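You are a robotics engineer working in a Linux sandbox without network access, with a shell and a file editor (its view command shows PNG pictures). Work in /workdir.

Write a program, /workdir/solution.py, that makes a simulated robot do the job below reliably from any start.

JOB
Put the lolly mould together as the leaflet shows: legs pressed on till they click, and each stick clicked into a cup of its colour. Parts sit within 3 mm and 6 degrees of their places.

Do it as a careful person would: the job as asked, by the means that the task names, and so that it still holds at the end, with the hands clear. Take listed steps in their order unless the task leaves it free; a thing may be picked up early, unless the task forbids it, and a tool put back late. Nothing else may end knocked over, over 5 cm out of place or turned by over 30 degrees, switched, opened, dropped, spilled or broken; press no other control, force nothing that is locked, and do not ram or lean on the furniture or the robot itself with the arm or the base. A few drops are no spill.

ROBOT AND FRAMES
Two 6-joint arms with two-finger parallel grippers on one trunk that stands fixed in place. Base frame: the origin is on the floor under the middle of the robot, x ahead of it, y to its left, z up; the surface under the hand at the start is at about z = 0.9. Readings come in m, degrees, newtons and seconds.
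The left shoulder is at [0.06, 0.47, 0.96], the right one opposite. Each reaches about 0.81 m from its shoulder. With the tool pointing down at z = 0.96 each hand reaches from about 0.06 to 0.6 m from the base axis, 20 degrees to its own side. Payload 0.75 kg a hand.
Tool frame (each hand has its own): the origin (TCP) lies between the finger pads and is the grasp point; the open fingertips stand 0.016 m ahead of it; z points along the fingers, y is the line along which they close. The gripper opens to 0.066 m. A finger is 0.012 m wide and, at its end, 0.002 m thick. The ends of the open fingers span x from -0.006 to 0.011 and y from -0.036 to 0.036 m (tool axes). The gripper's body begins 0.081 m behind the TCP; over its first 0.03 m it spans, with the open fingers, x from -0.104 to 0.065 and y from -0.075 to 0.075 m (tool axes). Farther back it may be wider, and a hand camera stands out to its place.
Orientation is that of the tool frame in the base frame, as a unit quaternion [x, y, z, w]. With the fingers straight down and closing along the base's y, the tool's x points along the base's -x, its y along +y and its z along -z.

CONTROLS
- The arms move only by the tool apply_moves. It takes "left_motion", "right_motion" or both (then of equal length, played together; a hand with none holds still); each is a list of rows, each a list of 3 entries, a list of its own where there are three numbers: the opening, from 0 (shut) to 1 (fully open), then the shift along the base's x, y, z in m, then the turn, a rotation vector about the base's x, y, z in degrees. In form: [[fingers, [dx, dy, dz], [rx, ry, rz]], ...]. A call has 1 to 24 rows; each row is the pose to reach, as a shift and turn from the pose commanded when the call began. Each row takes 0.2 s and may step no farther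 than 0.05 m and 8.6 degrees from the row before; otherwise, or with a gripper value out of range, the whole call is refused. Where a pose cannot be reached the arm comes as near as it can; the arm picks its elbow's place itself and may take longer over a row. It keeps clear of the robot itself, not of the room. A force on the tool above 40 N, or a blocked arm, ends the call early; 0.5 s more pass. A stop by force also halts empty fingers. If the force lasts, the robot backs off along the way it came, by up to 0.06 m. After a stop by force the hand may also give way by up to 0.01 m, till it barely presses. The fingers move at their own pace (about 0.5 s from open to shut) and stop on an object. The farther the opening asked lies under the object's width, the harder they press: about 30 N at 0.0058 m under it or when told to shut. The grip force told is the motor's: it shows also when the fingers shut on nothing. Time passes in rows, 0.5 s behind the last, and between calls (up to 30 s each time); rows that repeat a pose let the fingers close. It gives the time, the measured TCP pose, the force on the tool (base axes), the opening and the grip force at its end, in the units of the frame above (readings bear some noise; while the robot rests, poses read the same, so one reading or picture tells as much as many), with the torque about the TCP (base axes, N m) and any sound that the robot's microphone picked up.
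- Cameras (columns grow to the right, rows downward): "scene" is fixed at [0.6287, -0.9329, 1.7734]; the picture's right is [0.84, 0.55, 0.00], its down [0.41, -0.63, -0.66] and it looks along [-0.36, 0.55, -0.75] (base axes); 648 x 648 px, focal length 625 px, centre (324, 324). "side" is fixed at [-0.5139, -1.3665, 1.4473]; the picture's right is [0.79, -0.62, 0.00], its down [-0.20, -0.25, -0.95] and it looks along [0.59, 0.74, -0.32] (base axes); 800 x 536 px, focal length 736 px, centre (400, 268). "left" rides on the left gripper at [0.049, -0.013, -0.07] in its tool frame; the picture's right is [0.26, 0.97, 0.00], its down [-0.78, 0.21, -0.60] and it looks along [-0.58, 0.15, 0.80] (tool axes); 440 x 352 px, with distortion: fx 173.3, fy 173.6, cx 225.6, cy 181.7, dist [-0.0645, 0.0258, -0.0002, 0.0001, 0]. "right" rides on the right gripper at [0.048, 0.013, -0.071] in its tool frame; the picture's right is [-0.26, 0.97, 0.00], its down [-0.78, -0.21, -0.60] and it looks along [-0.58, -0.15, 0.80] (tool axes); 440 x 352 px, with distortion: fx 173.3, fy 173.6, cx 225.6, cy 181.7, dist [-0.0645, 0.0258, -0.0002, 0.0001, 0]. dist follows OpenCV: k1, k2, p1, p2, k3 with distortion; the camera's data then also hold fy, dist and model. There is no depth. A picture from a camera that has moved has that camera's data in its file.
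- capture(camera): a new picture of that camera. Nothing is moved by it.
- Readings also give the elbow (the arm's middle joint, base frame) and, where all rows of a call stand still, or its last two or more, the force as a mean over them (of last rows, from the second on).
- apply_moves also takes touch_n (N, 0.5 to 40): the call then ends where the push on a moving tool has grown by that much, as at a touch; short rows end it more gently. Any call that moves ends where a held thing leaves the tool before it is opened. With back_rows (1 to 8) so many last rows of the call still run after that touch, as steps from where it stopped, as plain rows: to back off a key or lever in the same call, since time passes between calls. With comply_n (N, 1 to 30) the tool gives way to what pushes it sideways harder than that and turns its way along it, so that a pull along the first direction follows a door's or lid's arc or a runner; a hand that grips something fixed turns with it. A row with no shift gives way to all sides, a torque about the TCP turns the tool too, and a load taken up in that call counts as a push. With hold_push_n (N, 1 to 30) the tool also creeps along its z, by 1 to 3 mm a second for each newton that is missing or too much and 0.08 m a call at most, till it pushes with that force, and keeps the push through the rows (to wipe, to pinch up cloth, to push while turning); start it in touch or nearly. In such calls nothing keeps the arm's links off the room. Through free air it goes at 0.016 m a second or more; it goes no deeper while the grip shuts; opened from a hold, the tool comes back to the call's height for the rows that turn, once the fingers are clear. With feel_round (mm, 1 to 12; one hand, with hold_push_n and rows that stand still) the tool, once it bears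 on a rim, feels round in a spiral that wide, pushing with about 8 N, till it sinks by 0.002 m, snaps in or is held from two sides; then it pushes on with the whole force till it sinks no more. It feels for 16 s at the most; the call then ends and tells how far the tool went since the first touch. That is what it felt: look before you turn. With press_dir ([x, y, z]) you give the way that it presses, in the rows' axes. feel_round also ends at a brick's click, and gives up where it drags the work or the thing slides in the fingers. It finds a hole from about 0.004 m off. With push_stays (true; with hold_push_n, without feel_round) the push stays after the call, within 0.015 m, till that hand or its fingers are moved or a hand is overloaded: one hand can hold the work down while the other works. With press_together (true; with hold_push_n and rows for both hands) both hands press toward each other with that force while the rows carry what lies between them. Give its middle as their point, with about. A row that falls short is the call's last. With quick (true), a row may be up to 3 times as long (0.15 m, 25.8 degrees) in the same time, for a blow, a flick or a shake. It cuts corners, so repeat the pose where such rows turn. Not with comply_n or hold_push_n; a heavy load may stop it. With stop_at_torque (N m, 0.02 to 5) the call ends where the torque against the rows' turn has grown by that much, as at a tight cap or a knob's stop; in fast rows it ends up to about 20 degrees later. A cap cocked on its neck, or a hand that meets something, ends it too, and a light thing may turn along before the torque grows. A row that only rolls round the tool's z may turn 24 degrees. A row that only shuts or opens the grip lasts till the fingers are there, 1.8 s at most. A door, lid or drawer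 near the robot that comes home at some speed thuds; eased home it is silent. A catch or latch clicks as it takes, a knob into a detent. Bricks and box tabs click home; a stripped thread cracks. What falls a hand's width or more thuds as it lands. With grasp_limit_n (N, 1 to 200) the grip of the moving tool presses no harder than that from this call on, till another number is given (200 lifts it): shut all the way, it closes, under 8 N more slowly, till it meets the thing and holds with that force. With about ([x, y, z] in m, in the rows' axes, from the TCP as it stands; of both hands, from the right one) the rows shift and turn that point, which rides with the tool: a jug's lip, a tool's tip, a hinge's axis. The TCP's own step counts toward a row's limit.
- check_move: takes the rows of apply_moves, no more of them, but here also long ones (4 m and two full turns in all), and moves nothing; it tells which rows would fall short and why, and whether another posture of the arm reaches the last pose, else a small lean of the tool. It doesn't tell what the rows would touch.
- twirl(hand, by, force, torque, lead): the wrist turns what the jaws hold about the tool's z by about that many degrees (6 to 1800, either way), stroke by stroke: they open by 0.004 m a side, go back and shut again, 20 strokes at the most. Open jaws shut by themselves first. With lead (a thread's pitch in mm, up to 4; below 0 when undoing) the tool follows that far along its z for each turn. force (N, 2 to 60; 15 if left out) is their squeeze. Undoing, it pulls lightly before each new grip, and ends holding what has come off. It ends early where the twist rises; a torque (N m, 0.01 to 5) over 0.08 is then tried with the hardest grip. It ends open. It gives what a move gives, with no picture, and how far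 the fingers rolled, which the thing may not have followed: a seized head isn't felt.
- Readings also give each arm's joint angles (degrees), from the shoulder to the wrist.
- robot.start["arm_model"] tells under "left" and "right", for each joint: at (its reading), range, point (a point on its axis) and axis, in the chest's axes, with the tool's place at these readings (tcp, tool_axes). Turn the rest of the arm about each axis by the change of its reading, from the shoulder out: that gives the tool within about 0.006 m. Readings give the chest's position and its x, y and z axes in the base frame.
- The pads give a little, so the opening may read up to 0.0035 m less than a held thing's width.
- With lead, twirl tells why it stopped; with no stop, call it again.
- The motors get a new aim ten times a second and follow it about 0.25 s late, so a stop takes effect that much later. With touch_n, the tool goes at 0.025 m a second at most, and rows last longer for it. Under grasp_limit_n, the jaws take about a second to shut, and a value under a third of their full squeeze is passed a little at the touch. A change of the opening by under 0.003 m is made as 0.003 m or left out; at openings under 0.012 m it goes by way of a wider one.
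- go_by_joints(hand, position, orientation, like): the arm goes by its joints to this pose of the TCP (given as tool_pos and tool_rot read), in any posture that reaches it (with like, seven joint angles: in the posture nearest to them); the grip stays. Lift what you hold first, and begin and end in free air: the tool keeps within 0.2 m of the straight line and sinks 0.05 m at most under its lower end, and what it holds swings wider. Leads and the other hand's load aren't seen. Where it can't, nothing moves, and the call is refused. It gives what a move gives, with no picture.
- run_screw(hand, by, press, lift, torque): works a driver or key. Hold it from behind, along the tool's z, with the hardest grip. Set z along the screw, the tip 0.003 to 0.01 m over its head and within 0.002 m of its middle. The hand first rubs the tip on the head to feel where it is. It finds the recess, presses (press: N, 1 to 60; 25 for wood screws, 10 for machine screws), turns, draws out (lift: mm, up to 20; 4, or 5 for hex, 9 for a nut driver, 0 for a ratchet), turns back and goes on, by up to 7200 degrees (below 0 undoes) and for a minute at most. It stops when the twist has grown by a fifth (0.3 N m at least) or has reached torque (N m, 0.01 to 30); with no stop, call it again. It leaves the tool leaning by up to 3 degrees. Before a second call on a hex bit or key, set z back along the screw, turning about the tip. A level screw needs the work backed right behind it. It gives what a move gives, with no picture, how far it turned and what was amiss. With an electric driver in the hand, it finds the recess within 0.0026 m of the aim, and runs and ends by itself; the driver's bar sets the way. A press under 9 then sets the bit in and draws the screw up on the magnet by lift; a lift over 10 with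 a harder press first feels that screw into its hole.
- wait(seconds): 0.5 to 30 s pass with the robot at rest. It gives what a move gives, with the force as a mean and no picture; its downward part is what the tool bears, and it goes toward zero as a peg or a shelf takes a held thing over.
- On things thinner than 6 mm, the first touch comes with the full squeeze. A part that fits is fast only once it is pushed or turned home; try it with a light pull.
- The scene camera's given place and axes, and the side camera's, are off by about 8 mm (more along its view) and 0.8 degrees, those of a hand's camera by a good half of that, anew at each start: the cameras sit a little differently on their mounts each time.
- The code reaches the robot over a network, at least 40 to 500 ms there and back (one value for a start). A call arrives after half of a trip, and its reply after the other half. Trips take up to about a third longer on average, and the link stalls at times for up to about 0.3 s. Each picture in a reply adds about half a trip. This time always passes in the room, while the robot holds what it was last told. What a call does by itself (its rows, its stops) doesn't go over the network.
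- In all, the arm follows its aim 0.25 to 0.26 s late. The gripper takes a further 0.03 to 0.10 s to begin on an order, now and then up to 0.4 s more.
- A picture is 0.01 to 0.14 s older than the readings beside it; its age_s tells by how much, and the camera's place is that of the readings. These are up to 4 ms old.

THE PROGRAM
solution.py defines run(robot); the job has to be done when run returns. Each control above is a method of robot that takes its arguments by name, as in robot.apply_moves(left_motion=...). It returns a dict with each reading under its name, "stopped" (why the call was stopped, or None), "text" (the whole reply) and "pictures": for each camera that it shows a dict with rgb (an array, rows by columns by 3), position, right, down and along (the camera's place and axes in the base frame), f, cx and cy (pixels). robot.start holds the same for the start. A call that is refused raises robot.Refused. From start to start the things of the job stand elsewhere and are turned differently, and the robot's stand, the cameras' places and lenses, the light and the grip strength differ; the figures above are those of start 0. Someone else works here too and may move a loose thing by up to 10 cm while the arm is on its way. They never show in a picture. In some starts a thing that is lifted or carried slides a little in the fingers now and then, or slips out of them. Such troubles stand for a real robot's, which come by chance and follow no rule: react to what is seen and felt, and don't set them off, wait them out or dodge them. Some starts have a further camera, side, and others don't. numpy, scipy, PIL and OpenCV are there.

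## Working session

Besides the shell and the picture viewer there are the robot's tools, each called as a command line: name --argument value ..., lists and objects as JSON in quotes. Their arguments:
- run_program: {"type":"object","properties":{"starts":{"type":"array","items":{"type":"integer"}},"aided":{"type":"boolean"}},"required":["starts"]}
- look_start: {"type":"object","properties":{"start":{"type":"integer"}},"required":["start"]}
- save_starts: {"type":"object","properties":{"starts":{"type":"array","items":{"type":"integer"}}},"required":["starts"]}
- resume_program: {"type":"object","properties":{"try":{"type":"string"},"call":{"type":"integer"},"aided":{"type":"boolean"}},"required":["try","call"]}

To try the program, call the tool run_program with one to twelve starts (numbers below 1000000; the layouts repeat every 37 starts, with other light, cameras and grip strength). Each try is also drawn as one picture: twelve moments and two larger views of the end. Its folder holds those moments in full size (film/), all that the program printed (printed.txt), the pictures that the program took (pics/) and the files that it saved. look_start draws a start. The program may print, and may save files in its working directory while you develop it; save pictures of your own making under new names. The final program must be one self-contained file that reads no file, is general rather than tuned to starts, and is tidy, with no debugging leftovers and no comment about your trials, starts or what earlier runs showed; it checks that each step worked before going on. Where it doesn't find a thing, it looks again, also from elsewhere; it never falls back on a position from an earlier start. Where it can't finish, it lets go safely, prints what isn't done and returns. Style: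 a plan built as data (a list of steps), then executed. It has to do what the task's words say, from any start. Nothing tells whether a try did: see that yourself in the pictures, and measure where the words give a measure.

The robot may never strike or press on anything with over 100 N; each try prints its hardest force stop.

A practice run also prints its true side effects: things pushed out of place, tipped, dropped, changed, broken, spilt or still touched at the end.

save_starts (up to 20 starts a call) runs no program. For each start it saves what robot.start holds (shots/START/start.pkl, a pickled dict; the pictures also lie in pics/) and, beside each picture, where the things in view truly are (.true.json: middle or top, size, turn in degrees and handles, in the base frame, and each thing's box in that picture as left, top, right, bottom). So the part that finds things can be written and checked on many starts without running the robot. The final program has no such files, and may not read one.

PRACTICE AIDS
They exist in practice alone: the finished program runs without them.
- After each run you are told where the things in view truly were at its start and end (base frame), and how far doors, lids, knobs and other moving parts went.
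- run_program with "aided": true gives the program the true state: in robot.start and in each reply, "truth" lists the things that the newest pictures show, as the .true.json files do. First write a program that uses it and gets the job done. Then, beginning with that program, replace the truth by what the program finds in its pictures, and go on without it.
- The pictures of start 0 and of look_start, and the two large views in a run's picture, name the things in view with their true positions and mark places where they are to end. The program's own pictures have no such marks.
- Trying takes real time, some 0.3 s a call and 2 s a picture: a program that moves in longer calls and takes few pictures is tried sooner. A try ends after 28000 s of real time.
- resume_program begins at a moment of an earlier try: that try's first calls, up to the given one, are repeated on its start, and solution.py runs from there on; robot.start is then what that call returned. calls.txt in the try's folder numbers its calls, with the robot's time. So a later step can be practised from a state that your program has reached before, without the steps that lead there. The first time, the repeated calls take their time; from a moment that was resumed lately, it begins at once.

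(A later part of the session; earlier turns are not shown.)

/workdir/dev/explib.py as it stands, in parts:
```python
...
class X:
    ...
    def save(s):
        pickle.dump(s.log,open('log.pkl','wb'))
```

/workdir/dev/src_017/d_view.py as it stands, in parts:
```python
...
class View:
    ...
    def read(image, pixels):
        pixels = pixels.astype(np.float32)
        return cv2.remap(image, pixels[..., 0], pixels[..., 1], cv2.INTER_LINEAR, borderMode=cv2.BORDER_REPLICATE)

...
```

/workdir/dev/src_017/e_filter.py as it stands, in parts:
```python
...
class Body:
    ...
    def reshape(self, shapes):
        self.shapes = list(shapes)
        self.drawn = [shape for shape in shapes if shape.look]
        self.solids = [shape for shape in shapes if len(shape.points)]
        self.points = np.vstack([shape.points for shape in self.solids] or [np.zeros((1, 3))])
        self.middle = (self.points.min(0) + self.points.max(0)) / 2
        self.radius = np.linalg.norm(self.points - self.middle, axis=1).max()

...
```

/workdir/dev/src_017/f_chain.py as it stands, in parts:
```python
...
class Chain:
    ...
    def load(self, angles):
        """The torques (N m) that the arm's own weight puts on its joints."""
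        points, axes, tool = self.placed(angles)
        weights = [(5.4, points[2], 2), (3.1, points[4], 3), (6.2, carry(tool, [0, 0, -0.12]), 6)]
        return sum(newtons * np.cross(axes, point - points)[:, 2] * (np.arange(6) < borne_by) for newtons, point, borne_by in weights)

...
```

```bash
cd /workdir; sed -n 1851,2110p solution.py; cat dev/build.py; cat runs/025_start228/pics/338_left.json; echo; cat dev/hook.py | head -60
```

```text
def carrying(arm, place, height):
    """The tool's pose with the held part at a height (mm) over a place."""
    return raised(place, height * MM) @ inverse(arm.held.local)


# ---------------------------------------------------------------- the job

class Seating:
    """How a kind of part is fitted. Lengths are in mm, heights count from the seat."""

    def __init__(self, on, z, halts, end, inside, pushes=0, rim=None, vague=None):
        self.on, self.z = on, z     # what bears it, and the seat's height on that
        self.halts = halts          # the heights at which it is lined up, with tolerances
        self.end = end              # how far it is then lowered
        self.inside = inside        # how low it gets only when it is in
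        self.pushes = pushes        # how often it is pressed at first, if it has to click
        self.rim = rim              # how high it stands when it has missed by a little
        self.vague = vague          # how well the hand's own camera should tell the seat's place


SEATINGS = {
    "leg": Seating("stand", STAND_FLOOR, [(36, 8), (19, 1.1)], end=7, inside=10.5, pushes=3, rim=13.5, vague=0.4),
    "bar": Seating("stand", STAND_FLOOR + SHOULDER, [(48, 8), (21, 1.1)], end=0, inside=5),
    "cup": Seating("bar", BAR_TOP - COLLAR, [(75, 3.5), (25, 2.5)], end=2, inside=17, vague=1.0),
    "stick": Seating("cup", CUP_TOP - DISC, [(64, 6), (13, 1.2)], end=0, inside=3.2, pushes=1, rim=5.6, vague=0.45),
}
PUSHES = (23, 27, 32)       # N
# Where to aim (mm beside the seat, in the part's axes) when a part does not go in.
AIMS = [(0, 0), (0, 0), (-1.8, 0), (1.8, 0), (0, 1.8), (0, -1.8), (-3.5, 0), (3.5, 0)]
ATTEMPTS = 8


class Step:
    """One part to fit: its kind, its place along the stand (mm, toward the robot's right) and its colour."""

    def __init__(self, kind, x=0, colour=None):
        self.kind, self.x, self.colour, self.seating = kind, x, colour, SEATINGS[kind]

    def __str__(self):
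        return " ".join(filter(None, [self.colour, self.kind, f"at {self.x} mm"]))


# The leaflet's steps. Its colours run from left to right; the holes are filled from the ends inward.
HOLES = sorted(zip(CUP_HOLES, COLOURS * 2), key=lambda hole: -abs(hole[0]))
PLAN = ([Step("leg", x) for x in PEGS[::-1]] + [Step("bar")]
        + [Step(kind, x, colour) for kind in ("cup", "stick") for x, colour in HOLES])


class Job:
    """Carries out the plan's steps and keeps track of those that are done."""

    def __init__(self, robot):
        self.world = World(robot)
        self.hands = Hands(self.world)
        self.done = {}      # the fitted part for each (kind, x)

    def ready(self, step):
        """Whether what bears the step's part is in place."""
        needs = {"leg": [], "bar": [("leg", x) for x in PEGS], "cup": [("bar", 0)], "stick": [("cup", step.x)]}
        return all(need in self.done for need in needs[step.kind])

    def support(self, step):
        """What bears a step's part, and the seat's pose on it."""
        seating = step.seating
        if seating.on == "cup":
            return self.done["cup", step.x], at(z=seating.z * MM)
        return getattr(self.world, seating.on), at(step.x * MM, 0, seating.z * MM)

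    def planner(self, step, part, leeway=True):
        support, local = self.support(step)
        return Planner(self.world, part, support, support.pose @ local, step.seating, leeway)

    def holder(self):
        return next((arm for arm in self.world.arms[::-1] if arm.held), None)

    def candidates(self, step):
        """The part that is in a hand, or else the loose ones that suit the step, from right to left."""
        world, arm = self.world, self.holder()
        loose = [part for part in world.parts if part not in world.seated and (part.kind, part.colour) == (step.kind, step.colour)]
        if not any(part.known for part in loose):
            world.find(loose[0], world.kit.pose[:3, 3])
        return [arm.held] if arm else sorted((part for part in loose if part.known), key=lambda part: part.pose[1, 3])

    def choose(self, step, parts):
        """A planner and a route for one of some parts. Loose ones that have no route are to be looked at anew."""
        arm = self.holder()
        for leeway, part in product([True] if arm else [False, True], parts):
            planner = self.planner(step, part, leeway)
            route = planner.from_hand(arm) if arm else planner.from_rest()
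            if route.cost < np.inf:
                return planner, route
        for part in [] if arm else parts:
            self.world.lose(part)
        raise Failed(f"no {step.kind} can be brought to its place")

    def fetch(self, step):
        """Gets a part for the step into the right hand."""
        parts = self.candidates(step)
        for _ in range(4):
            planner, route = self.choose(step, parts)
            if not self.holder():
                self.hands.take(route.arm, planner.part, route.grip, route.spin)
            if route.then == "hand over":
                self.hands.hand_over(planner)
            if route.then != "set down":
                return
            self.hands.set_down(route.arm, route.spot)
            parts = [planner.part]
        raise Failed(f"the {planner.part} did not get to the right hand")

    def observe(self, support):
        """Looks at the held part and at what is to bear it. The bar hides that from its own hand, so the other one looks."""
        world, part = self.world, self.world.right.held
        view = self.hands.check_hold(world.right, support)
        if part is world.bar:
            view = world.look(world.left, part)
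        trusted, self.hands.doubted = part is self.hands.doubted, part
        if not trusted and not view.fits[part] and view.fits[part].count > 24:
            raise Failed(f"the {part} is not seen in the fingers")
        fits = [result for body, result in view.fits.items() if body is world.stand or body in world.seated]
        if max(result.score for result in fits) < 0.5 and sum(result.count for result in fits) > 40:
            world.lose(world.stand)
            raise Failed("the stand is not where it was")

    def push_home(self, step, support, target, misses):
        """Lowers the lined-up part and presses it if it has to click, more readily after misses. Tells whether it is home."""
        world, arm, seating = self.world, self.world.right, step.seating
        part = arm.held
        with suppress(Failed):
            arm.glide(carrying(arm, target(), seating.end), pace=5 * MM, free=False)
        if arm.gap < NO_GAP:
            raise Failed(f"the {part} has slipped out of the fingers")
        part.loosen(spread([0.3, 3, 0.3], [1, 0.2, 1]), PINCH)
        if part is world.bar:
            world.stand.loosen(spread([0, 0, 0.3], [1, 1, 0]))
            self.observe(world.stand)
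        above = part.off(target())[1]
        if seating.pushes and above < (seating.inside + 0.4 * misses) * MM:
            for newtons in PUSHES[:seating.pushes + misses // 3] + (0,):
                if not (arm.clicked and newtons):
                    with suppress(Failed):
                        arm.press(newtons)
        if seating.pushes and not arm.clicked and abs(seating.rim * MM - above) < 4 * MM:       # the rim tells its height
            motion = adjoint(inverse(part.pose)) @ (part.jacobian() - support.jacobian())
            world.estimate.measure(motion[5], seating.rim * MM - above, 0.8 * MM)
        world.stand.loosen(spread([0, 0, 0.8], [2.5, 2.5, 0]) / (1 if seating.on == "stand" else 2))
        return arm.clicked if seating.pushes else above < seating.inside * MM

    def insert(self, step, support, local):
        """Lines the held part up and pushes it home, feeling round its place if it does not go in."""
        arm = self.world.right
        arm.clicked = False
        for number, aim in enumerate(AIMS):
            def target():
                return support.pose @ local @ at(*np.multiply(aim, MM))
            for index, (height, tolerance) in enumerate(step.seating.halts):
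                if index:
                    arm.glide(carrying(arm, target(), height), pace=9 * MM)
                if index or not number:
                    self.hands.line_up(arm, target, height, tolerance, lambda: self.observe(support))
            if self.push_home(step, support, target, number):
                return
        if step.kind in ("leg", "cup"):     # these can be stood up and taken anew
            arm.hold = Grip(step.kind, arm.hold.tool, arm.hold.width, seats=False)
        raise Failed(f"the {arm.held} does not go in")

    def withdraw(self, step, support, local):
        """Lifts the hand after a trouble at the seat. A part that has slipped out right over it is expected there."""
        arm, seating = self.world.right, step.seating
        part = arm.held
        beside, above, _ = part.off(support.pose @ local)
        with suppress(Failed):
            arm.glide(raised(arm.tool.pose, max(0, seating.halts[0][0] * MM - above)))
        if arm.gap < NO_GAP and beside < 8 * MM:
            arm.held = self.hands.doubted = None
            part.put(support, raised(local, (seating.end + 3) * MM), spread(3, [3, 3, 6]))

    def seat(self, step):
        """Fits the part that the right hand holds, lets go of it and notes the step as done."""
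        world, hands, arm = self.world, self.hands, self.world.right
        part, grip = arm.held, arm.hold
        support, local = self.support(step)
        rise, (_, i) = step.seating.halts[0][0], self.planner(step, part).fitting(grip)
        if i is None:
            raise Failed(f"the {part} cannot be fitted with this grip")
        local = local @ grip.spins[i]
        hands.aim = support.pose @ local @ grip.tool
        world.make_way(arm, hands.aim)
        world.travel(arm, carrying(arm, support.pose @ local, rise + 3))
        if part is world.bar:
            world.face(world.left, carry(world.stand.pose, [-0.05, 0, 0.08]), 0.27, slant=36 * DEG)
        try:
            self.insert(step, support, local)
        except Failed:
            self.withdraw(step, support, local)
            raise
        part.put(support, local, spread(1.5, 1.5))
        with suppress(Failed):
            hands.let_go(arm, grip)
            world.make_way(arm, hands.aim)
        if not step.seating.pushes:
            self.verify(part, support, local)
        part.put(support, local, spread(0.1, 0.3) if part is world.bar else spread(0.5, [0.5, 0.5, 0.3]))
        self.done[step.kind, step.x] = part
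        if step.kind == "leg":
            world.join(part, step.x)
        else:
            world.seated.add(part)

    def verify(self, part, support, local):
        """Sees that a part which does not click has stayed in its place, if need be from farther off too."""
        world, arm = self.world, self.world.right
        for distance in (None, 0.18, 0.26):
            if distance:
                world.inspect(arm, carry(part.pose, part.middle), distance)
            if world.look(arm, part).fits[part]:
                beside, above, tilt = part.off(support.pose @ local)
                if beside < 4.5 * MM and abs(above) < 3.5 * MM and tilt < 5 * DEG:
                    return
        world.lose(part)
        raise Failed(f"the {part} does not sit in its place")

    def perform(self, step):
        """Does one step of the plan, starting over after each trouble. It leaves the hands empty."""
        self.world.setbacks = []
        for _ in range(ATTEMPTS):
            try:
                self.world.survey()
                self.fetch(step)
                self.seat(step)
                return
            except (Failed, ValueError) as trouble:
                print(f"{step}: {trouble}")
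            self.world.setbacks.append(self.hands.aim)
            with suppress(Failed):
                self.hands.sort_out()
        while self.holder():
            self.put_away(step, self.holder())

    def put_away(self, step, arm):
        """Sets down what is still in a hand: on a free spot, or else on what lies below it."""
        planner = self.planner(step, arm.held)
        route = planner.set_down(arm, {arm.hold: 0}, planner.spots(True) + planner.spots(False))
        with suppress(Failed):
            if route.cost < np.inf:
                self.hands.set_down(arm, route.spot)
        if arm.held:
            self.hands.lay_off(arm)


def run(robot):
    job = Job(robot)
    for step in PLAN:
        if job.ready(step):
            job.perform(step)
    for arm in job.world.arms:
        with suppress(Failed):
            job.world.park(arm)
    undone = [str(step) for step in PLAN if (step.kind, step.x) not in job.done]
    print("Not done: " + ", ".join(undone) if undone else "The mould is put together.")
"build.py [final] | [exp=FILE] [resume=RUN:CALL]"
import sys,glob,pickle,zlib,base64,os
d=os.path.dirname(os.path.abspath(__file__))
src=''.join(open(f).read() for f in sorted(glob.glob(d+'/src/*.py')))
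args=dict((a.split('=')+[''])[:2] for a in sys.argv[1:])
if 'final' not in args:
    src+=open(d+'/hook.py').read()
    if 'exp' in args: src+='\n'+open(args['exp']).read()+'\n_EXPERIMENT = experiment\n'
    if 'resume' in args:
        run,n=args['resume'].split(':'); L=pickle.load(open(glob.glob(f'/workdir/runs/{run}*/log.pkl')[0],'rb'))
        st=[e['state'] for e in L if e['kind']=='state' and e['state']['n']==int(n)][-1]
        start=dict(L[0]['reply']); start['pictures']={c:{k:v for k,v in p.items() if k!='rgb'} for c,p in start['pictures'].items()}
        src+='\n_RESUME = %r\n'%base64.b64encode(zlib.compress(pickle.dumps((st,start)))).decode()
open('/workdir/solution.py','w').write(src); compile(src,'s','exec'); print(len(src.split('\n')),'lines')
{"position": [0.3272, 0.1154, 0.9667], "right": [-0.7526, 0.6169, -0.2301], "down": [-0.3885, -0.1337, 0.9117], "along": [0.5316, 0.7756, 0.3404], "f": 173.3, "cx": 225.6, "cy": 181.7, "fy": 173.6, "dist": [-0.0645, 0.0258, -0.0002, 0.0001, 0], "model": "radial", "age_s": 0.091}


# ================================================================ development hook
import pickle as _pk, time as _tm, traceback as _tb, base64 as _b64, zlib as _zl
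np.set_printoptions(precision=1, suppress=True, linewidth=200)
_LOG = []; _NOW = [0.0, 0]; _JOB = []; _T0 = _tm.time()
def _say(*a):
    print('%4d %5.0f' % (_NOW[1], _NOW[0]), *a, file=_OUT); _OUT.flush()
class _Spy:
    def __init__(s, robot):
        s.r = robot; s.start = robot.start; s.Refused = robot.Refused
        _LOG.append(dict(kind='start', reply=dict(robot.start)))
    def __getattr__(s, name):
        def call(**kw):
            t = _tm.time(); rep = getattr(s.r, name)(**kw); _NOW[1] += 1; _NOW[0] = rep.get('time_s', _NOW[0])
            _LOG.append(dict(kind=name, kw=kw, reply=dict(rep), real=_tm.time() - t, n=_NOW[1]))
            extra = [l for l in rep['text'].split('\n') if l and not l.startswith(('time_s', 'left', 'right', 'chest', 'stops so far', 'head pan'))]
            if name != 'capture' and (rep['stopped'] or extra): _say('   REPLY', rep['stopped'], extra)
            return rep
        return call
def _bodies(w): return w.__dict__.setdefault("_B", [w.left.tool, w.right.tool, w.left.camera, w.right.camera, w.kit, w.surroundings, w.stand] + w.parts)
def _state(job):
    w = job.world; B = _bodies(w); ix = lambda b: None if b is None else B.index(b)
    return dict(mean=w.estimate.mean.copy(), cov=w.estimate.cov.copy(), bodies=[(ix(b.parent), b.anchor.copy(), b.known) for b in B],
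                arms=[(None, a.lead.copy(), a.opening, a.backdrop is None, ix(a.held), (a.held.kind, a.hold.tool, a.hold.width, a.hold.seats) if a.held else None, a.gap) for a in w.arms],
                seated=[ix(p) for p in w.seated], steps=[ix(job.done.get((s.kind, s.x))) for s in PLAN], lost={ix(b): p for b, p in w.lost.items()}, n=_NOW[1], t=_NOW[0])
def _restore(job, st):
    w = job.world; B = _bodies(w); g = lambda i: None if i is None else B[i]
    w.estimate.restore((st['mean'], st['cov']))
    for b, (p, a, k) in zip(B, st['bodies']): b.parent, b.anchor, b.known = g(p), a, k
    for a, (play, lead, opening, looks, held, hold, gap) in zip(w.arms, st['arms']):
        a.lead, a.opening, a.held = lead, opening, g(held); a.backdrop = None
        a.hold = None if not a.held else GRIPS[a.held.kind][hold] if isinstance(hold, int) else Grip(*hold[:3], seats=hold[3])
        a.gap = gap; a.tool.reshape(hand_shapes(gap)); a.tool.gains = a.tool.gains_at(a.tool.anchor); a.angles = a.chain.solve(a.tool.anchor)[0]
    w.seated = {B[i] for i in st['seated']}
    job.done = {(s.kind, s.x): B[i] for s, i in zip(PLAN, st['steps']) if i is not None}; w.lost = {B[i]: p for i, p in st.get('lost', {}).items()}
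    for (k, x), p in job.done.items():
        if k == 'leg' and p not in w.seated: w.join(p, x)
    _NOW[:] = st['t'], st['n']
def _wrap(cls, name, before=None, after=None):
    f = getattr(cls, name)
    def g(self, *a, **k):
        if before: before(self, *a, **k)
        r = f(self, *a, **k)
        if after: after(r, self, *a, **k)
        return r
    setattr(cls, name, g)
def _mark(tag):
    _LOG.append(dict(kind='state', tag=tag, state=_state(_JOB[0])))
def _watched(view, self, arm, *parts):
    _mark('watch ' + arm.hand); e = inverse(arm.tool.anchor) @ arm.tool.pose
    held = ''
    if arm.held:
        d = arm.held.local @ arm.hold.tool; held = ' held %s %s' % (rotvec(d) / DEG, (carry(d, PINCH) - PINCH) / MM)
    _say('   watch', arm.hand[0], ' '.join('%s %.2f/%d/%.1f%s' % (b.kind, f.score, f.count, f.surprise, '' if f else '!') for b, f in view.fits.items() if f.count > 5), 'err', rotvec(e) / DEG, e[:3, 3] / MM, held)
def _install():
    _wrap(Job, '__init__', after=lambda r, self, robot: (_JOB.append(self), _bodies(self.world)))
    _wrap(Job, 'fetch', lambda self, step: (_mark('fetch'), _say('FETCH', step, 'real %.0f' % (_tm.time() - _T0))))
    _wrap(Job, 'seat', lambda self, step: (_mark('seat'), _say('SEAT', step)))
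    _wrap(Hands, 'take', lambda self, arm, part, grip, spin: _say(' take', arm.hand, part, 'lean %.0f' % -np.degrees(np.arctan2(grip.tool[2, 0], -grip.tool[2, 2])), 'w %.0f' % (grip.width / MM), part.pose[:3, 3] / MM))
```

```bash
cd /workdir; cp solution.py dev/solution_final_28f5.py; cat > solution.py <<'EOF'
def run(robot):
    print(robot.start["text"][:1500])
EOF
sed -n 262,320p dev/solution_final_28f5.py; cat shots/6/*/*.true.json 2>/dev/null | head -c 600; ls shots | tr '\n' ' '
```

```text
def hole(x, y, z, radius):
    return [(x + radius * np.cos(a), y - radius * np.sin(a), z) for a in np.linspace(0, 2 * np.pi, 36, endpoint=False)]


# ---------------------------------------------------------------- the things (mm)
# Round parts have their origin at the middle of their lower end, the long ones at the middle of
# their underside with x along them. The kit's origin lies under the bar's bed, y away from the robot.

COLOURS = ("pink", "yellow", "teal")
CUP_HOLES = (-110, -66, -22, 22, 66, 110)
PEGS = (-146, 146)
KIT_SLOTS = (-150, -90, -30, 30, 90, 150)
KIT_ROWS = {"stick": 61, "cup": 121}
KIT_LEGS = ((-190.5, -3), (190.5, -3))
KIT_TOP, KIT_PLATE, KIT_SOCKET, KIT_BED = 21, 6, 4, 14
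STAND_FLOOR, PEG_TOP, SHOULDER, LEG_TOP, BAR_TOP = 3, 17, 82.5, 98, 10
COLLAR, CUP_TOP, PLUG, DISC = 63, 78, 46.3, 52.4

PROFILES = {
    "cup": [(0, 0), (7, 0), (10.1, 3.6), (14.7, 59.8), (18.3, 64.6), (18.5, CUP_TOP), (0, CUP_TOP)],
    "stick": [(0, 0), (2.8, 0), (3.3, 1.5), (3.4, PLUG), (13.1, PLUG), (14.1, PLUG + 2), (14.1, DISC), (19, DISC), (19, 55.2),
              (7.1, 55.2), (7.5, 91.8), (5.3, 95), (0, 95)],
    "leg": [(0, 0), (12, 0), (12, 4.8), (9.2, 15.6), (9.1, SHOULDER), (5.1, SHOULDER), (5.1, 95.4),
            (3.9, LEG_TOP), (0, LEG_TOP)],
}


def part_shapes(kind, look=None, x=0, z=0):
    """A part at the origin, or at its place on the stand."""
    if kind != "bar":
        return [Lathe([(r, z + height) for r, height in PROFILES[kind]], (x, 0), look or "any")]
    bottom, top = (rectangle((-161, 161), (-24, 24), z + height) for height in (0, BAR_TOP))
    return ([Plate(bottom + top, CUP_HOLES, 15), Edge(top, "bright")]
            + [Edge(hole(along, 0, z + BAR_TOP, r), "bright") for row, r in ((CUP_HOLES, 16.5), (PEGS, 5.6)) for along in row])


def stand_shapes():
    rim = [box((-155, 155), (y, y + 2), (0, 12.5)) for y in (-42, 40)]
    rim += [box((x, x + 2), (-32, 32), (0, 12.5)) for x in (-164.5, 162.5)]
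    pegs = [Lathe([(0, STAND_FLOOR), (4.7, STAND_FLOOR), (4.7, 14.6), (3.6, 15.8), (0, PEG_TOP)], (x, 0), "any") for x in PEGS]
    return rim + pegs + [box((-158, 158), (-36, 36), (0, STAND_FLOOR)), Edge(rounded(165, 42.5, 14, 12.9), "white")]


def kit_shapes():
    block, plate = rectangle((-210, 210), (31, 153), KIT_TOP), rectangle((-210, 210), (-31, 31), KIT_PLATE)
    return ([box((-210, 210), (31, 153), (0, KIT_TOP)), box((-210, 210), (-31, 31), (0, KIT_PLATE)),
             Edge(block[1:] + block[:1], "grey", "far", False), Edge(plate[3:] + plate[:3], "grey", "far", False),
             Edge(block[:2], "bright", "near", False)]
            + [box((x - 4, x + 4), (-28, 28), (KIT_PLATE, KIT_BED)) for x in (-80, 80)]
            + [box((x - 4, x + 4), (y - 4, y + 4), (KIT_PLATE, PEG_TOP)) for x, y in KIT_LEGS]
            + [Edge(hole(x, KIT_ROWS[kind], KIT_TOP, r), "bright") for x in KIT_SLOTS for kind, r in (("cup", 13), ("stick", 3.5))])


def surrounding_shapes():
    """The leaflet's board, which leans back to the right of the kit, and the kitchenware behind; in the kit's frame."""
    return [Block([(x, y, z) for x in (630, 1070) for y, z in ((-15, 0), (200, 0), (125, 270), (160, 270))], 25),
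            box((-200, 700), (275, 450), (0, 115))]


{"time_s": 0.0, "things": [{"name": "mould stand", "centre": [0.427, -0.324, 0.908], "size": [0.33, 0.085, 0.017], "yaw": -94.0, "tilt": 0, "foot_top_z": [0.9, 0.917], "box": [-8, 105, 62, 130]}, {"name": "holder bar", "centre": [0.342, 0.071, 0.919], "size": [0.322, 0.048, 0.01], "yaw": -87.0, "tilt": 0, "foot_top_z": [0.914, 0.924], "box": [132, 113, 335, 179]}, {"name": "lolly cup", "centre": [0.462, 0.106, 0.943], "size": [0.038, 0.036, 0.078], "yaw": -87.0, "tilt": 0, "foot_top_z": [0.904, 0.982], "box": [222, 206, 245, 243]}, {"name": "lolly cup", "centre": [0.317, -0.188, 0.939], "size"0 1 10 11 12 13 14 15 16 17 18 19 2 20 21 22 23 24 25 26 27 28 29 3 30 31 32 33 34 35 36 4 5 6 7 8 9 
```

resume_program --try "025_start228" --call 289 --aided true

```text
start 228: the program ran to its end; ended at 778 s after 0 calls; force stops 0; side effects: none; picture: runs/026_start228/film.png
truly, at the start (base frame, m): mould stand middle [0.427, -0.324, 0.908], turned -94.0 degrees; holder bar middle [0.342, 0.071, 0.919], turned -87.0 degrees; lolly cup middle [0.462, 0.106, 0.943], turned -87.0 degrees; lolly cup middle [0.317, -0.188, 0.939], turned -27.0 degrees; lolly cup middle [0.456, 0.226, 0.943], turned -87.0 degrees; lolly cup middle [0.465, 0.046, 0.943], turned -87.0 degrees; lolly cup middle [0.459, 0.166, 0.943], turned -87.0 degrees; lolly cup middle [0.467, -0.014, 0.943], turned -87.0 degrees; stand leg middle [0.331, 0.262, 0.955], turned -87.0 degrees; stand leg middle [0.348, -0.12, 0.955], turned -87.0 degrees; lolly stick middle [0.317, -0.253, 0.92], turned 137.0 degrees; lolly stick middle [0.399, 0.164, 0.951], turned -87.0 degrees; lolly stick middle [0.405, 0.044, 0.951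], turned -87.0 degrees; lolly stick middle [0.397, 0.223, 0.951], turned -87.0 degrees; lolly stick middle [0.41, -0.076, 0.951], turned -87.0 degrees; lolly stick middle [0.402, 0.104, 0.951], turned -87.0 degrees
truly, at the end (base frame, m): mould stand middle [0.427, -0.324, 0.908], turned -94.0 degrees; holder bar middle [0.427, -0.324, 0.991], turned -94.0 degrees; lolly cup middle [0.425, -0.346, 0.971], turned -126.0 degrees; lolly cup middle [0.431, -0.258, 0.971], turned -31.0 degrees; lolly cup middle [0.429, -0.303, 0.971], turned -138.0 degrees; lolly cup middle [0.435, -0.213, 0.971], turned -121.0 degrees; lolly cup middle [0.421, -0.391, 0.971], turned -65.0 degrees; lolly cup middle [0.42, -0.435, 0.971], turned -110.0 degrees; stand leg middle [0.437, -0.178, 0.953], turned 146.0 degrees; stand leg middle [0.417, -0.47, 0.953], turned 145.0 degrees; lolly stick middle [0.435, -0.213, 1.006], turned 100.0 degrees; lolly stick middle [0.421, -0.391, 1.006], turned -140.0 degrees; lolly stick middle [0.42, -0.435, 1.006], turned -139.0 degrees; lolly stick middle [0.397, 0.224, 0.951], turned -87.0 degrees; lolly stick middle [0.431, -0.258, 1.006], turned -109.0 degrees; lolly stick middle [0.429, -0.303, 1.006], turned -124.0 degrees
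time_s: 777.3
left_tool_pos: [0.3728, 0.182, 0.9957]
left_tool_rot: [-0.316, 0.735, 0.247, 0.548]
left_wrist_force: [3.7, -7.5, -1.7]
left_ft_torque: [0.04, 0.13, 0.09]
left_finger_gap: 0.0525
left_gripper_force: 0.1
left_joint angles: [66.9, 29.9, 0.0, 87.8, -63.8, 102.8, 123.1]
left_elbow: [0.1389, 0.285, 1.19]
right_tool_pos: [0.3932, -0.323, 1.0788]
right_tool_rot: [-0.147, 0.897, 0.124, 0.398]
right_wrist_force: [2.8, 2.4, -0.1]
right_ft_torque: [0.05, -0.04, -0.05]
right_finger_gap: 0.0285
right_gripper_force: 0.1
right_joint angles: [21.8, -27.0, 0.0, 125.7, 6.7, 32.5, -0.8]
right_elbow: [-0.017, -0.501, 1.2539]
left joints allow a turn about the tool's z of: [290.0, -50.0]
chest position: [-0.0002, 0.0001, 0.9598]
chest axes: [[1.0, 0.0, 0.0], [0.0, 1.0, 0.0], [0.0, 0.0, 1.0]]
```

```bash
cd /workdir; cp dev/solution_final_28f5.py solution.py; md5sum solution.py
```

```text
28f5a3e9cc81cb6c31a1accbdc8fc1d1  solution.py
```

```bash
cd /workdir; cat > solution.py <<'EOF'
def run(robot):
    print(robot.start["text"][:1500])
EOF
```

```text
(no output)
```

resume_program --try "025_start228" --call 295 --aided true

```text
start 228: the program ran to its end; ended at 793 s after 0 calls; force stops 0; side effects: lolly stick is still touched; picture: runs/027_start228/film.png
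truly, at the start (base frame, m): mould stand middle [0.427, -0.324, 0.908], turned -94.0 degrees; holder bar middle [0.342, 0.071, 0.919], turned -87.0 degrees; lolly cup middle [0.462, 0.106, 0.943], turned -87.0 degrees; lolly cup middle [0.317, -0.188, 0.939], turned -27.0 degrees; lolly cup middle [0.456, 0.226, 0.943], turned -87.0 degrees; lolly cup middle [0.465, 0.046, 0.943], turned -87.0 degrees; lolly cup middle [0.459, 0.166, 0.943], turned -87.0 degrees; lolly cup middle [0.467, -0.014, 0.943], turned -87.0 degrees; stand leg middle [0.331, 0.262, 0.955], turned -87.0 degrees; stand leg middle [0.348, -0.12, 0.955], turned -87.0 degrees; lolly stick middle [0.317, -0.253, 0.92], turned 137.0 degrees; lolly stick middle [0.399, 0.164, 0.951], turned -87.0 degrees; lolly stick middle [0.405, 0.044, 0.951], turned -87.0 degrees; lolly stick middle [0.397, 0.223, 0.951], turned -87.0 degrees; lolly stick middle [0.41, -0.076, 0.951], turned -87.0 degrees; lolly stick middle [0.402, 0.104, 0.951], turned -87.0 degrees
truly, at the end (base frame, m): mould stand middle [0.427, -0.324, 0.908], turned -94.0 degrees; holder bar middle [0.427, -0.324, 0.991], turned -94.0 degrees; lolly cup middle [0.425, -0.346, 0.971], turned -126.0 degrees; lolly cup middle [0.431, -0.258, 0.971], turned -31.0 degrees; lolly cup middle [0.429, -0.303, 0.971], turned -138.0 degrees; lolly cup middle [0.435, -0.213, 0.971], turned -121.0 degrees; lolly cup middle [0.421, -0.391, 0.971], turned -65.0 degrees; lolly cup middle [0.42, -0.435, 0.971], turned -110.0 degrees; stand leg middle [0.437, -0.178, 0.953], turned 146.0 degrees; stand leg middle [0.417, -0.47, 0.953], turned 145.0 degrees; lolly stick middle [0.435, -0.213, 1.006], turned 100.0 degrees; lolly stick middle [0.421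, -0.391, 1.006], turned -140.0 degrees; lolly stick middle [0.42, -0.435, 1.006], turned -139.0 degrees; lolly stick middle [0.352, 0.101, 0.963], turned -157.0 degrees; lolly stick middle [0.431, -0.258, 1.006], turned -109.0 degrees; lolly stick middle [0.429, -0.303, 1.006], turned -124.0 degrees
time_s: 792.9
left_tool_pos: [0.3689, 0.0991, 0.9784]
left_tool_rot: [0.344, 0.923, 0.051, 0.166]
left_wrist_force: [2.8, -4.4, -0.3]
left_ft_torque: [0.04, 0.02, 0.12]
left_finger_gap: 0.0364
left_gripper_force: 32.7
left_joint angles: [56.7, 17.2, 0.0, 84.9, -17.4, 66.7, 21.2]
left_elbow: [0.1399, 0.348, 1.229]
right_tool_pos: [0.3926, -0.3237, 1.0784]
right_tool_rot: [-0.146, 0.898, 0.123, 0.397]
right_wrist_force: [1.4, 1.4, -0.7]
right_ft_torque: [0.04, 0.0, -0.04]
right_finger_gap: 0.0285
right_gripper_force: 0.1
right_joint angles: [21.8, -27.2, 0.0, 125.8, 6.7, 32.5, -0.9]
right_elbow: [-0.018, -0.501, 1.2539]
left joints allow a turn about the tool's z of: [190.0, -150.0]
chest position: [-0.0002, 0.0001, 0.9598]
chest axes: [[1.0, 0.0, 0.0], [0.0, 1.0, 0.0], [0.0, 0.0, 1.0]]
```

```bash
cd /workdir; cp dev/solution_final_28f5.py solution.py; md5sum solution.py
```

```text
28f5a3e9cc81cb6c31a1accbdc8fc1d1  solution.py
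```

```bash
cd /workdir/runs/027_start228; ls . pics film | head -40; cat calls.txt | tail -3; python3 -c "
from PIL import Image
im=Image.open('film.png'); print(im.size)
im.crop((0,im.height-400,im.width,im.height)).save('/workdir/v/e228.png')"
```

```text
.:
calls.txt
film
film.png
printed.txt
solution.py

film:
00_765s.png
01_765s.png
02_765s.png
03_765s.png
04_765s.png
05_765s.png
06_793s.png
07_793s.png
08_793s.png
09_793s.png
10_793s.png
11_793s.png
293 783.9 s apply_moves
294 785.9 s apply_moves
295 792.9 s apply_moves
(1280, 1000)ls: cannot access 'pics': No such file or directory
```

View /workdir/v/e228.png

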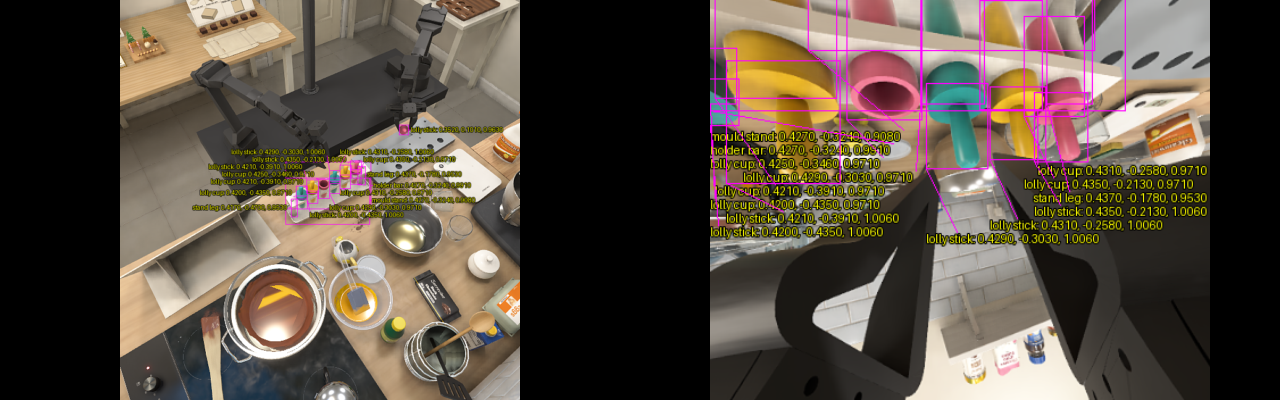

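```bash
cd /workdir/dev; cat > t_meas3.py <<'EOF'
import numpy as np,re
np.set_printoptions(precision=1,suppress=True,linewidth=200)
D={}
for f in ('t_meas.py','t_meas2.py'):
    for s,t in re.findall(r'(\d{3}):"([\d ]+)"',open(f).read()): D[int(s)]=t
B=[];C=[];CS=[]
for s,t in D.items():
    P=np.array(t.split(),float).reshape(-1,2); st,bar,cups,legs=P[0],P[1],P[2:8],P[8:]
    u=legs[1]-legs[0]; u/=np.linalg.norm(u); v=np.array([u[1],-u[0]]); cups=cups[np.argsort(cups[:,1])]
    mid=(legs.sum(0)+st)/3; A=np.array([u,v]).T; H=np.c_[[-110,-66,-22,22,66,110],np.zeros(6)]
    b=(bar-mid)@A; c=(cups-mid)@A-H; B.append(b); CS.append(c)
    print(s,'bar',b,'along',c[:,0],'across',c[:,1],'max %.1f'%np.linalg.norm(c,axis=1).max())
B=np.array(B);CS=np.array(CS)
print('bar mean',B.mean(0),'sd',B.std(0)); print('cups mean\n',CS.mean(0).T,'\nsd\n',CS.std(0).T)
r=np.linalg.norm(CS,axis=2); print(np.sort(r.ravel())[-15:])
EOF
python3 t_meas3.py; ls /workdir/runs/*/log.pkl | tail -30; sed -n 60,120p hook.py
```

```text
200 bar [-1.   0.3] along [-2. -3. -2. -3. -2. -3.] across [ 1.9  2.1  1.3  1.4  1.6 -0.3] max 3.7
201 bar [-0.  1.] along [-0. -1. -1. -1. -1.  2.] across [1.2 1.5 0.8 1.1 1.4 0.8] max 2.1
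202 bar [-0.   0.3] along [ 0.8 -0.1 -0.1 -0.  -0.9  0.1] across [ 0.7 -0.1  1.2  1.5  0.7  1. ] max 1.5
203 bar [ 1.  -0.7] along [-1.1 -0.   1.   0.   0.   1. ] across [-1.  -1.1 -1.2 -0.2 -0.2  0.7] max 1.5
204 bar [0. 0.] along [-1.  1.  0. -1.  0.  1.] across [ 1.8  1.4  0.2  0.9  0.5 -0.8] max 2.0
205 bar [0. 0.] along [-0. -0. -1. -0.  0. -1.] across [ 0.2  0.5 -0.2  1.2 -0.5  1.7] max 2.0
206 bar [-1.   0.4] along [-1.1 -1.  -2.   0.  -2.  -1. ] across [-1.  -1.1  0.9  0.8  0.8  0.7] max 2.2
207 bar [-0.7 -0.3] along [-1.1  0.1  0.3  0.5 -1.3 -1.2] across [0.2 0.3 0.5 0.7 1.1 1.4] max 1.8
208 bar [-0.4  0.6] along [-1.8 -1.7 -0.6 -2.4 -1.2 -0.9] across [1.1 1.9 1.7 1.4 1.2 0. ] max 2.7
209 bar [-1.  -0.7] along [-1. -1. -1. -1.  0. -1.] across [-0.3 -1.3  0.8 -0.2 -0.1 -0.1] max 1.6
210 bar [-1. -1.] along [-2.  -1.  -1.  -2.  -1.9 -0.9] across [-1.1  0.2  0.4  0.5 -2.2 -1. ] max 3.0
211 bar [-1.   0.6] along [-2.3 -2.2 -2.1 -2.1 -0.9 -0.8] across [0.4 1.2 0.1 2.  0.9 0.8] max 2.9
224 bar [-1. -0.] along [-2. -1. -1. -2. -1. -1.] across [ 2.5  1.1  0.7  0.3 -0.1 -0.5] max 3.2
225 bar [-0.8  0.9] along [-0.7 -1.5 -0.9 -1.7 -1.2 -0.6] across [-0.2  1.8 -0.1  1.8  0.9 -0. ] max 2.5
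226 bar [0.  0.7] along [-1.  0. -2. -1. -1.  1.] across [2.6 1.8 1.1 1.3 0.6 0.8] max 2.7
227 bar [-1.   0.6] along [-1.1 -0.1 -2.1 -1.  -1.  -1. ] across [2.2 1.6 1.9 1.3 0.7 2. ] max 2.8
228 bar [0. 0.] along [-1.3 -0.1  0.9  0.1  1.3  1.2] across [ 0.4 -0.5  0.6 -0.5 -1.4  0.6] max 1.9
229 bar [-1.   0.6] along [-1.4 -1.1 -1.1 -2.1 -2.  -0.8] across [ 1.7 -1.1  1.   2.1  2.3  1.5] max 3.0
230 bar [0.  0.7] along [ 0.8 -1.1 -1.   0.1  0.3  0.3] across [0.8 1.  1.2 1.2 2.4 0.5] max 2.4
231 bar [0. 1.] along [-0. -1. -1. -1. -1.  0.] across [ 0.3  2.4  0.5  1.6  1.7 -0.3] max 2.6
232 bar [-1.  1.] along [-1.1 -0.  -2.  -1.  -2.  -1. ] across [ 1.7 -0.4  1.5  2.4  1.3  2.2] max 2.6
233 bar [-1.   0.3] along [-0.  0. -1. -2. -1.  0.] across [ 0.2 -0.3  1.1  1.5  1.  -0.5] max 2.5
234 bar [-0.3 -1.3] along [-0.7 -1.3 -0.6 -1.7 -1.   1.3] across [-2.   0.3 -0.8 -0.4 -1.5  0.2] max 2.1
235 bar [-1. -0.] along [-2. -1. -2. -1. -0. -1.] across [0.2 0.5 0.8 2.1 0.5 0.7] max 2.4
bar mean [-0.5  0.2] sd [0.6 0.6]
cups mean
 [[-1.  -0.8 -1.  -1.1 -0.9 -0.3]
 [ 0.6  0.6  0.7  1.1  0.6  0.5]] 
sd
 [[0.9 0.9 0.9 0.9 0.8 1.1]
 [1.2 1.1 0.7 0.8 1.1 0.8]]
[2.6 2.6 2.6 2.7 2.7 2.8 2.8 2.9 3.  3.  3.  3.  3.2 3.3 3.7]
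/workdir/runs/016_start68/log.pkl
/workdir/runs/016_start69/log.pkl
/workdir/runs/016_start72/log.pkl
/workdir/runs/017_start100/log.pkl
/workdir/runs/017_start101/log.pkl
/workdir/runs/017_start102/log.pkl
/workdir/runs/017_start103/log.pkl
/workdir/runs/017_start104/log.pkl
/workdir/runs/017_start107/log.pkl
/workdir/runs/017_start108/log.pkl
/workdir/runs/017_start110/log.pkl
/workdir/runs/017_start111/log.pkl
/workdir/runs/017_start112/log.pkl
/workdir/runs/017_start113/log.pkl
/workdir/runs/017_start114/log.pkl
/workdir/runs/018_start115/log.pkl
/workdir/runs/018_start116/log.pkl
/workdir/runs/018_start117/log.pkl
/workdir/runs/018_start118/log.pkl
/workdir/runs/018_start119/log.pkl
/workdir/runs/018_start120/log.pkl
/workdir/runs/018_start121/log.pkl
/workdir/runs/018_start122/log.pkl
/workdir/runs/019_start121/log.pkl
/workdir/runs/020_start121/log.pkl
/workdir/runs/021_start122/log.pkl
/workdir/runs/022_start123/log.pkl
/workdir/runs/022_start124/log.pkl
/workdir/runs/022_start125/log.pkl
/workdir/runs/022_start126/log.pkl
    _wrap(Hands, 'take', lambda self, arm, part, grip, spin: _say(' take', arm.hand, part, 'lean %.0f' % -np.degrees(np.arctan2(grip.tool[2, 0], -grip.tool[2, 2])), 'w %.0f' % (grip.width / MM), part.pose[:3, 3] / MM))
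    _wrap(Hands, 'hand_over', lambda self, *a: (_mark('hand over'), _say(' hand over')))
    _wrap(Hands, 'set_down', lambda self, arm, spot: (_mark('set down'), _say(' set down', spot[:3, 3] / MM)))
    _wrap(World, 'look', after=_watched)
    _wrap(Failed, '__init__', lambda self, why: _say('!! FAILED', why))
    _wrap(Job, 'push_home', after=lambda r, self, step, *a: (_mark('pushed'), _say('  PUSHED', step.kind, r)))
    _wrap(Arm, 'grip', after=lambda r, self, o: _say('   grip', self.hand[0], 'gap %.1f' % (self.gap / MM), 'F', self.force))
    _wrap(Arm, 'press', after=lambda r, self, *a, **k: _say('   press', a, 'F', self.force, 'pos', self.tool.anchor[:3, 3] / MM))
    _wrap(Arm, 'glide', after=lambda r, self, *a, **k: _say('   glide', self.hand[0], 'miss', (self.tool.pose[:3, 3] - a[-1][:3, 3]) / MM, rotvec(self.tool.pose @ inverse(a[-1])) / DEG, 'F', self.force))
    _wrap(Body, 'off', after=lambda r, self, place: _say('   off %.1f up %.1f tilt %.1f' % (r[0] / MM, r[1] / MM, r[2] / DEG), (self.pose[:3, 3] - place[:3, 3]) / MM))
    _wrap(World, 'inspect', lambda self, arm, point, *a: _say(' inspect', arm.hand, point / MM))
    _wrap(World, 'scan', after=lambda r, self, *a, **k: (_mark('scan ' + a[1].hand), _say('   missing', [str(p) for p in self.parts if not p.known], [(c[0], s.round()) for c, s in self.hints])))
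    _wrap(World, 'search', after=lambda r, self, view, arm, seeds, *a: _say('   search', [str(b) for b in seeds], r, (self.in_kit(carry(r.pose, r.middle)), r.pose[:3, 2]) if r and self.kit.known else ''))
_real_run = run
def run(robot):
    global _OUT
    _OUT = open('trace.txt', 'w')
    _install()
    try:
        spy = _Spy(robot)
        if _RESUME:
            st, start = _pk.loads(_zl.decompress(_b64.b64decode(_RESUME)))
            for p in start['pictures'].values(): p['rgb'] = np.zeros((352, 440, 3), np.uint8)
            spy.start = start; _LOG[0] = dict(kind='start', reply=start, resume=st)
            _wrap(Job, '__init__', after=lambda r, self, robot: _restore(self, st))
            _perform = Job.perform; Job.perform = lambda self, step: (step.kind, step.x) in self.done or _perform(self, step)
        (_EXPERIMENT or _real_run)(spy)
    except BaseException:
        _say(_tb.format_exc()); print(_tb.format_exc()[-600:])
    finally:
        _say('END real %.0f' % (_tm.time() - _T0)); print('calls', _NOW[1], 'robot s', _NOW[0], 'real s %.0f' % (_tm.time() - _T0))
        _pk.dump(_LOG, open('log.pkl', 'wb'))
_EXPERIMENT = None
_RESUME = None
```

```bash
cd /workdir/dev; cat > t_bias.py <<'EOF'
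import numpy as np,pickle,glob,sys
np.set_printoptions(precision=1,suppress=True,linewidth=200)
pre=[];post=[];bpre=[];bpost=[];b0=[]
for f in sorted(glob.glob('/workdir/runs/01[3-8]*/log.pkl')):
    L=pickle.load(open(f,'rb'))
    if 'truth' not in L[0]['reply']: continue
    rec={};bars={}
    last={}
    for e in L:
        if e['kind']!='capture': continue
        T=e['reply'].get('truth') or []
        if isinstance(T,dict): T=T.get('things',T)
        g=lambda n:[np.array(t['centre'])*1000 for t in T if t['name']==n]
        legs=[p for p in g('stand leg') if abs(p[2]-953)<1.1]; st=[t for t in T if t['name']=='mould stand']
        if not st: continue
        mid=np.array(st[0]['centre'][:2])*1000; yaw=np.radians(st[0]['yaw']); u=np.array([np.cos(yaw),np.sin(yaw)])
        if len(legs)==2:
            legs.sort(key=lambda p:-p[1]); u=(legs[1]-legs[0])[:2]; u/=np.linalg.norm(u); mid=(mid+legs[0][:2]+legs[1][:2])/3
        else: continue
        A=np.array([u,[-u[1],u[0]]]).T
        sticks=[p for p in g('lolly stick') if abs(p[2]-1006)<1.1]
        for p in g('holder bar'):
            if abs(p[2]-991)<1.1: bars.setdefault(len(sticks)>0,[]).append((p[:2]-mid)@A)
        for p in g('lolly cup'):
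            if abs(p[2]-971)<1.1:
                c=(p[:2]-mid)@A; k=int(round((c[0]+110)/44)); c[0]-=k*44-110
                if abs(c).max()<6:
                    has=any(np.linalg.norm((s-p)[:2])<3 for s in sticks)
                    if has or not sticks: rec.setdefault((k,has),[]).append(c)
    for k in range(6):
        if (k,False) in rec and (k,True) in rec: pre.append(rec[k,False][-1]); post.append(rec[k,True][-1])
    if len(bars)==2: bpre.append(bars[False][-1]); bpost.append(bars[True][-1]); b0.append(bars[False][0])
    print(f.split('/')[3],len(pre),flush=True,end='; ')
for n,a in (('cup pre',pre),('cup post',post),('bar first',b0),('bar pre',bpre),('bar post',bpost)):
    a=np.array(a); print('\n',n,len(a),a.mean(0),a.std(0),np.sort(np.linalg.norm(a,axis=1))[-8:],end='')
print('\ncorr',[np.corrcoef(np.array(pre)[:,i],np.array(post)[:,i])[0,1] for i in (0,1)])
EOF
timeout 500 python3 t_bias.py
```

```text
015_start64 0; 016_start45 5; 016_start47 9; 016_start52 14; 016_start53 19; 016_start54 24; 016_start56 29; 016_start61 34; 016_start64 39; 016_start65 44; 016_start68 49; 016_start69 54; 016_start72 59; 017_start100 64; 017_start101 69; 017_start102 74; 017_start103 79; 017_start104 84; 017_start107 89; 017_start108 94; 017_start110 99; 017_start111 104; 017_start112 109; 017_start113 114; 017_start114 119; 018_start115 124; 018_start116 129; 018_start117 134; 018_start118 139; 018_start119 144; 018_start120 148; 018_start121 152; 018_start122 152; 
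 cup pre 152 [-1.   0.7] [0.9 0.9] [2.7 2.8 2.8 2.8 2.8 2.9 3.2 3.7]
 cup post 152 [-0.8  0.6] [1. 1.] [2.6 2.7 2.7 3.  3.  3.2 3.2 3.2]
 bar first 31 [-1.7 -0.5] [7.1 0.6] [ 1.4  1.4  1.4  1.4  1.4  1.4  1.7 40.7]
 bar pre 31 [-0.5  0.4] [0.6 0.6] [1.2 1.2 1.2 1.2 1.3 1.4 1.4 1.4]
 bar post 31 [-0.5  0.3] [0.6 0.6] [1.2 1.3 1.4 1.4 1.4 1.4 1.4 1.4]
corr [np.float64(0.41327051115492497), np.float64(0.3840024030310003)]
```

```bash
cd /workdir/dev; cat > t_round.py <<'EOF'
import numpy as np,re
np.set_printoptions(precision=2,suppress=True,linewidth=200)
D={}
for f in ('t_meas.py','t_meas2.py'):
    for s,t in re.findall(r'(\d{3}):"([\d ]+)"',open(f).read()): D[int(s)]=np.array(t.split(),float).reshape(-1,2)
X=np.array([-110,-66,-22,22,66,110.]); rng=np.random.default_rng(0)
# Bayesian deconvolution: sample the unrounded stand pose and part places that agree with the rounded readings.
def frames(P,n=400):
    st,legs=P[0],P[8:]; yaw0=np.arctan2(*(legs[1]-legs[0])[::-1])
    c=st+rng.uniform(-.5,.5,(40000,2)); a=yaw0+rng.uniform(-.006,.006,40000); u=np.c_[np.cos(a),np.sin(a)]
    ok=(abs(c-146*u-legs[0]).max(1)<=.55)&(abs(c+146*u-legs[1]).max(1)<=.55)
    i=rng.choice(np.flatnonzero(ok),n); return c[i],u[i]
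S={}
for s,P in D.items():
    c,u=frames(P); cups=P[2:8][np.argsort(P[2:8,1])]; v=np.c_[u[:,1],-u[:,0]]
    d=cups[None,:,None]+rng.uniform(-.5,.5,(len(c),6,60,2))-(c[:,None]+X[None,:,None]*u[:,None])[:,:,None]
    S[s]=np.stack([(d*u[:,None,None]).sum(-1),(d*v[:,None,None]).sum(-1)],-1)
    r=np.linalg.norm(S[s],axis=-1)
    print(s,'least possible worst offset %.2f'%r.min(2).max(1).min(),' median %.2f'%np.median(r[:,:,0].max(1)))
def loglik(R,mu,sd):
    g=rng.normal(mu,sd,(20000,2)); Z=(np.linalg.norm(g,axis=1)<R).mean()
    tot=0
    for d in S.values():
        p=np.exp(-((d-mu)**2).sum(-1)/2/sd**2)/sd**2/Z*(np.linalg.norm(d,axis=-1)<R)
        tot+=np.log(p.mean(2).prod(1).mean()+1e-300)
    return tot
for R in (2.2,2.4,2.6,2.8,3.0,3.3,4,6):
    print(R,'%.1f'%max(loglik(R,np.array([-.85,.7])*k,sd) for k in (1,1.2,1.5) for sd in (.85,.95,1.1)))
EOF
timeout 550 python3 t_round.py
```

```text
200 least possible worst offset 2.46  median 3.74
201 least possible worst offset 1.22  median 2.37
202 least possible worst offset 0.63  median 1.65
203 least possible worst offset 0.72  median 1.82
204 least possible worst offset 0.97  median 2.19
205 least possible worst offset 0.81  median 2.03
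206 least possible worst offset 1.08  median 2.35
207 least possible worst offset 0.81  median 2.04
208 least possible worst offset 1.70  median 2.82
209 least possible worst offset 0.56  median 1.78
210 least possible worst offset 1.68  median 2.99
211 least possible worst offset 1.94  median 2.92
224 least possible worst offset 1.93  median 3.22
225 least possible worst offset 1.42  median 2.62
226 least possible worst offset 1.67  median 2.85
227 least possible worst offset 1.75  median 2.95
228 least possible worst offset 0.93  median 1.98
229 least possible worst offset 2.06  median 3.19
230 least possible worst offset 1.53  median 2.43
231 least possible worst offset 1.40  median 2.58
232 least possible worst offset 1.58  median 2.91
233 least possible worst offset 1.39  median 2.57
234 least possible worst offset 1.25  median 2.28
235 least possible worst offset 1.22  median 2.57
2.2 -815.5
2.4 -808.9
2.6 -130.5
2.8 -127.2
3.0 -126.8
3.3 -126.9
4 -127.6
6 -127.7
```

```bash
cd /workdir; md5sum solution.py runs/025_start235/solution.py runs/023_start200/solution.py; cat runs/02[345]_start*/printed.txt | sed -E 's/^[a-z ]+ at -?[0-9]+ mm: //' | sort | uniq -c
```

```text
28f5a3e9cc81cb6c31a1accbdc8fc1d1  solution.py
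28f5a3e9cc81cb6c31a1accbdc8fc1d1  runs/025_start235/solution.py
28f5a3e9cc81cb6c31a1accbdc8fc1d1  runs/023_start200/solution.py
      1 Not done: pink stick at 22 mm
     35 The mould is put together.
      7 no stick can be brought to its place
      1 the left arm stopped: stopped in row 12 (left hand): the held thing left the tool; the commanded pose is now the measured one
      2 the pink cup is not seen in the fingers
      1 the pink stick has slid in the fingers
      2 the teal cup is not seen in the fingers
      3 the yellow stick is not where it was
```

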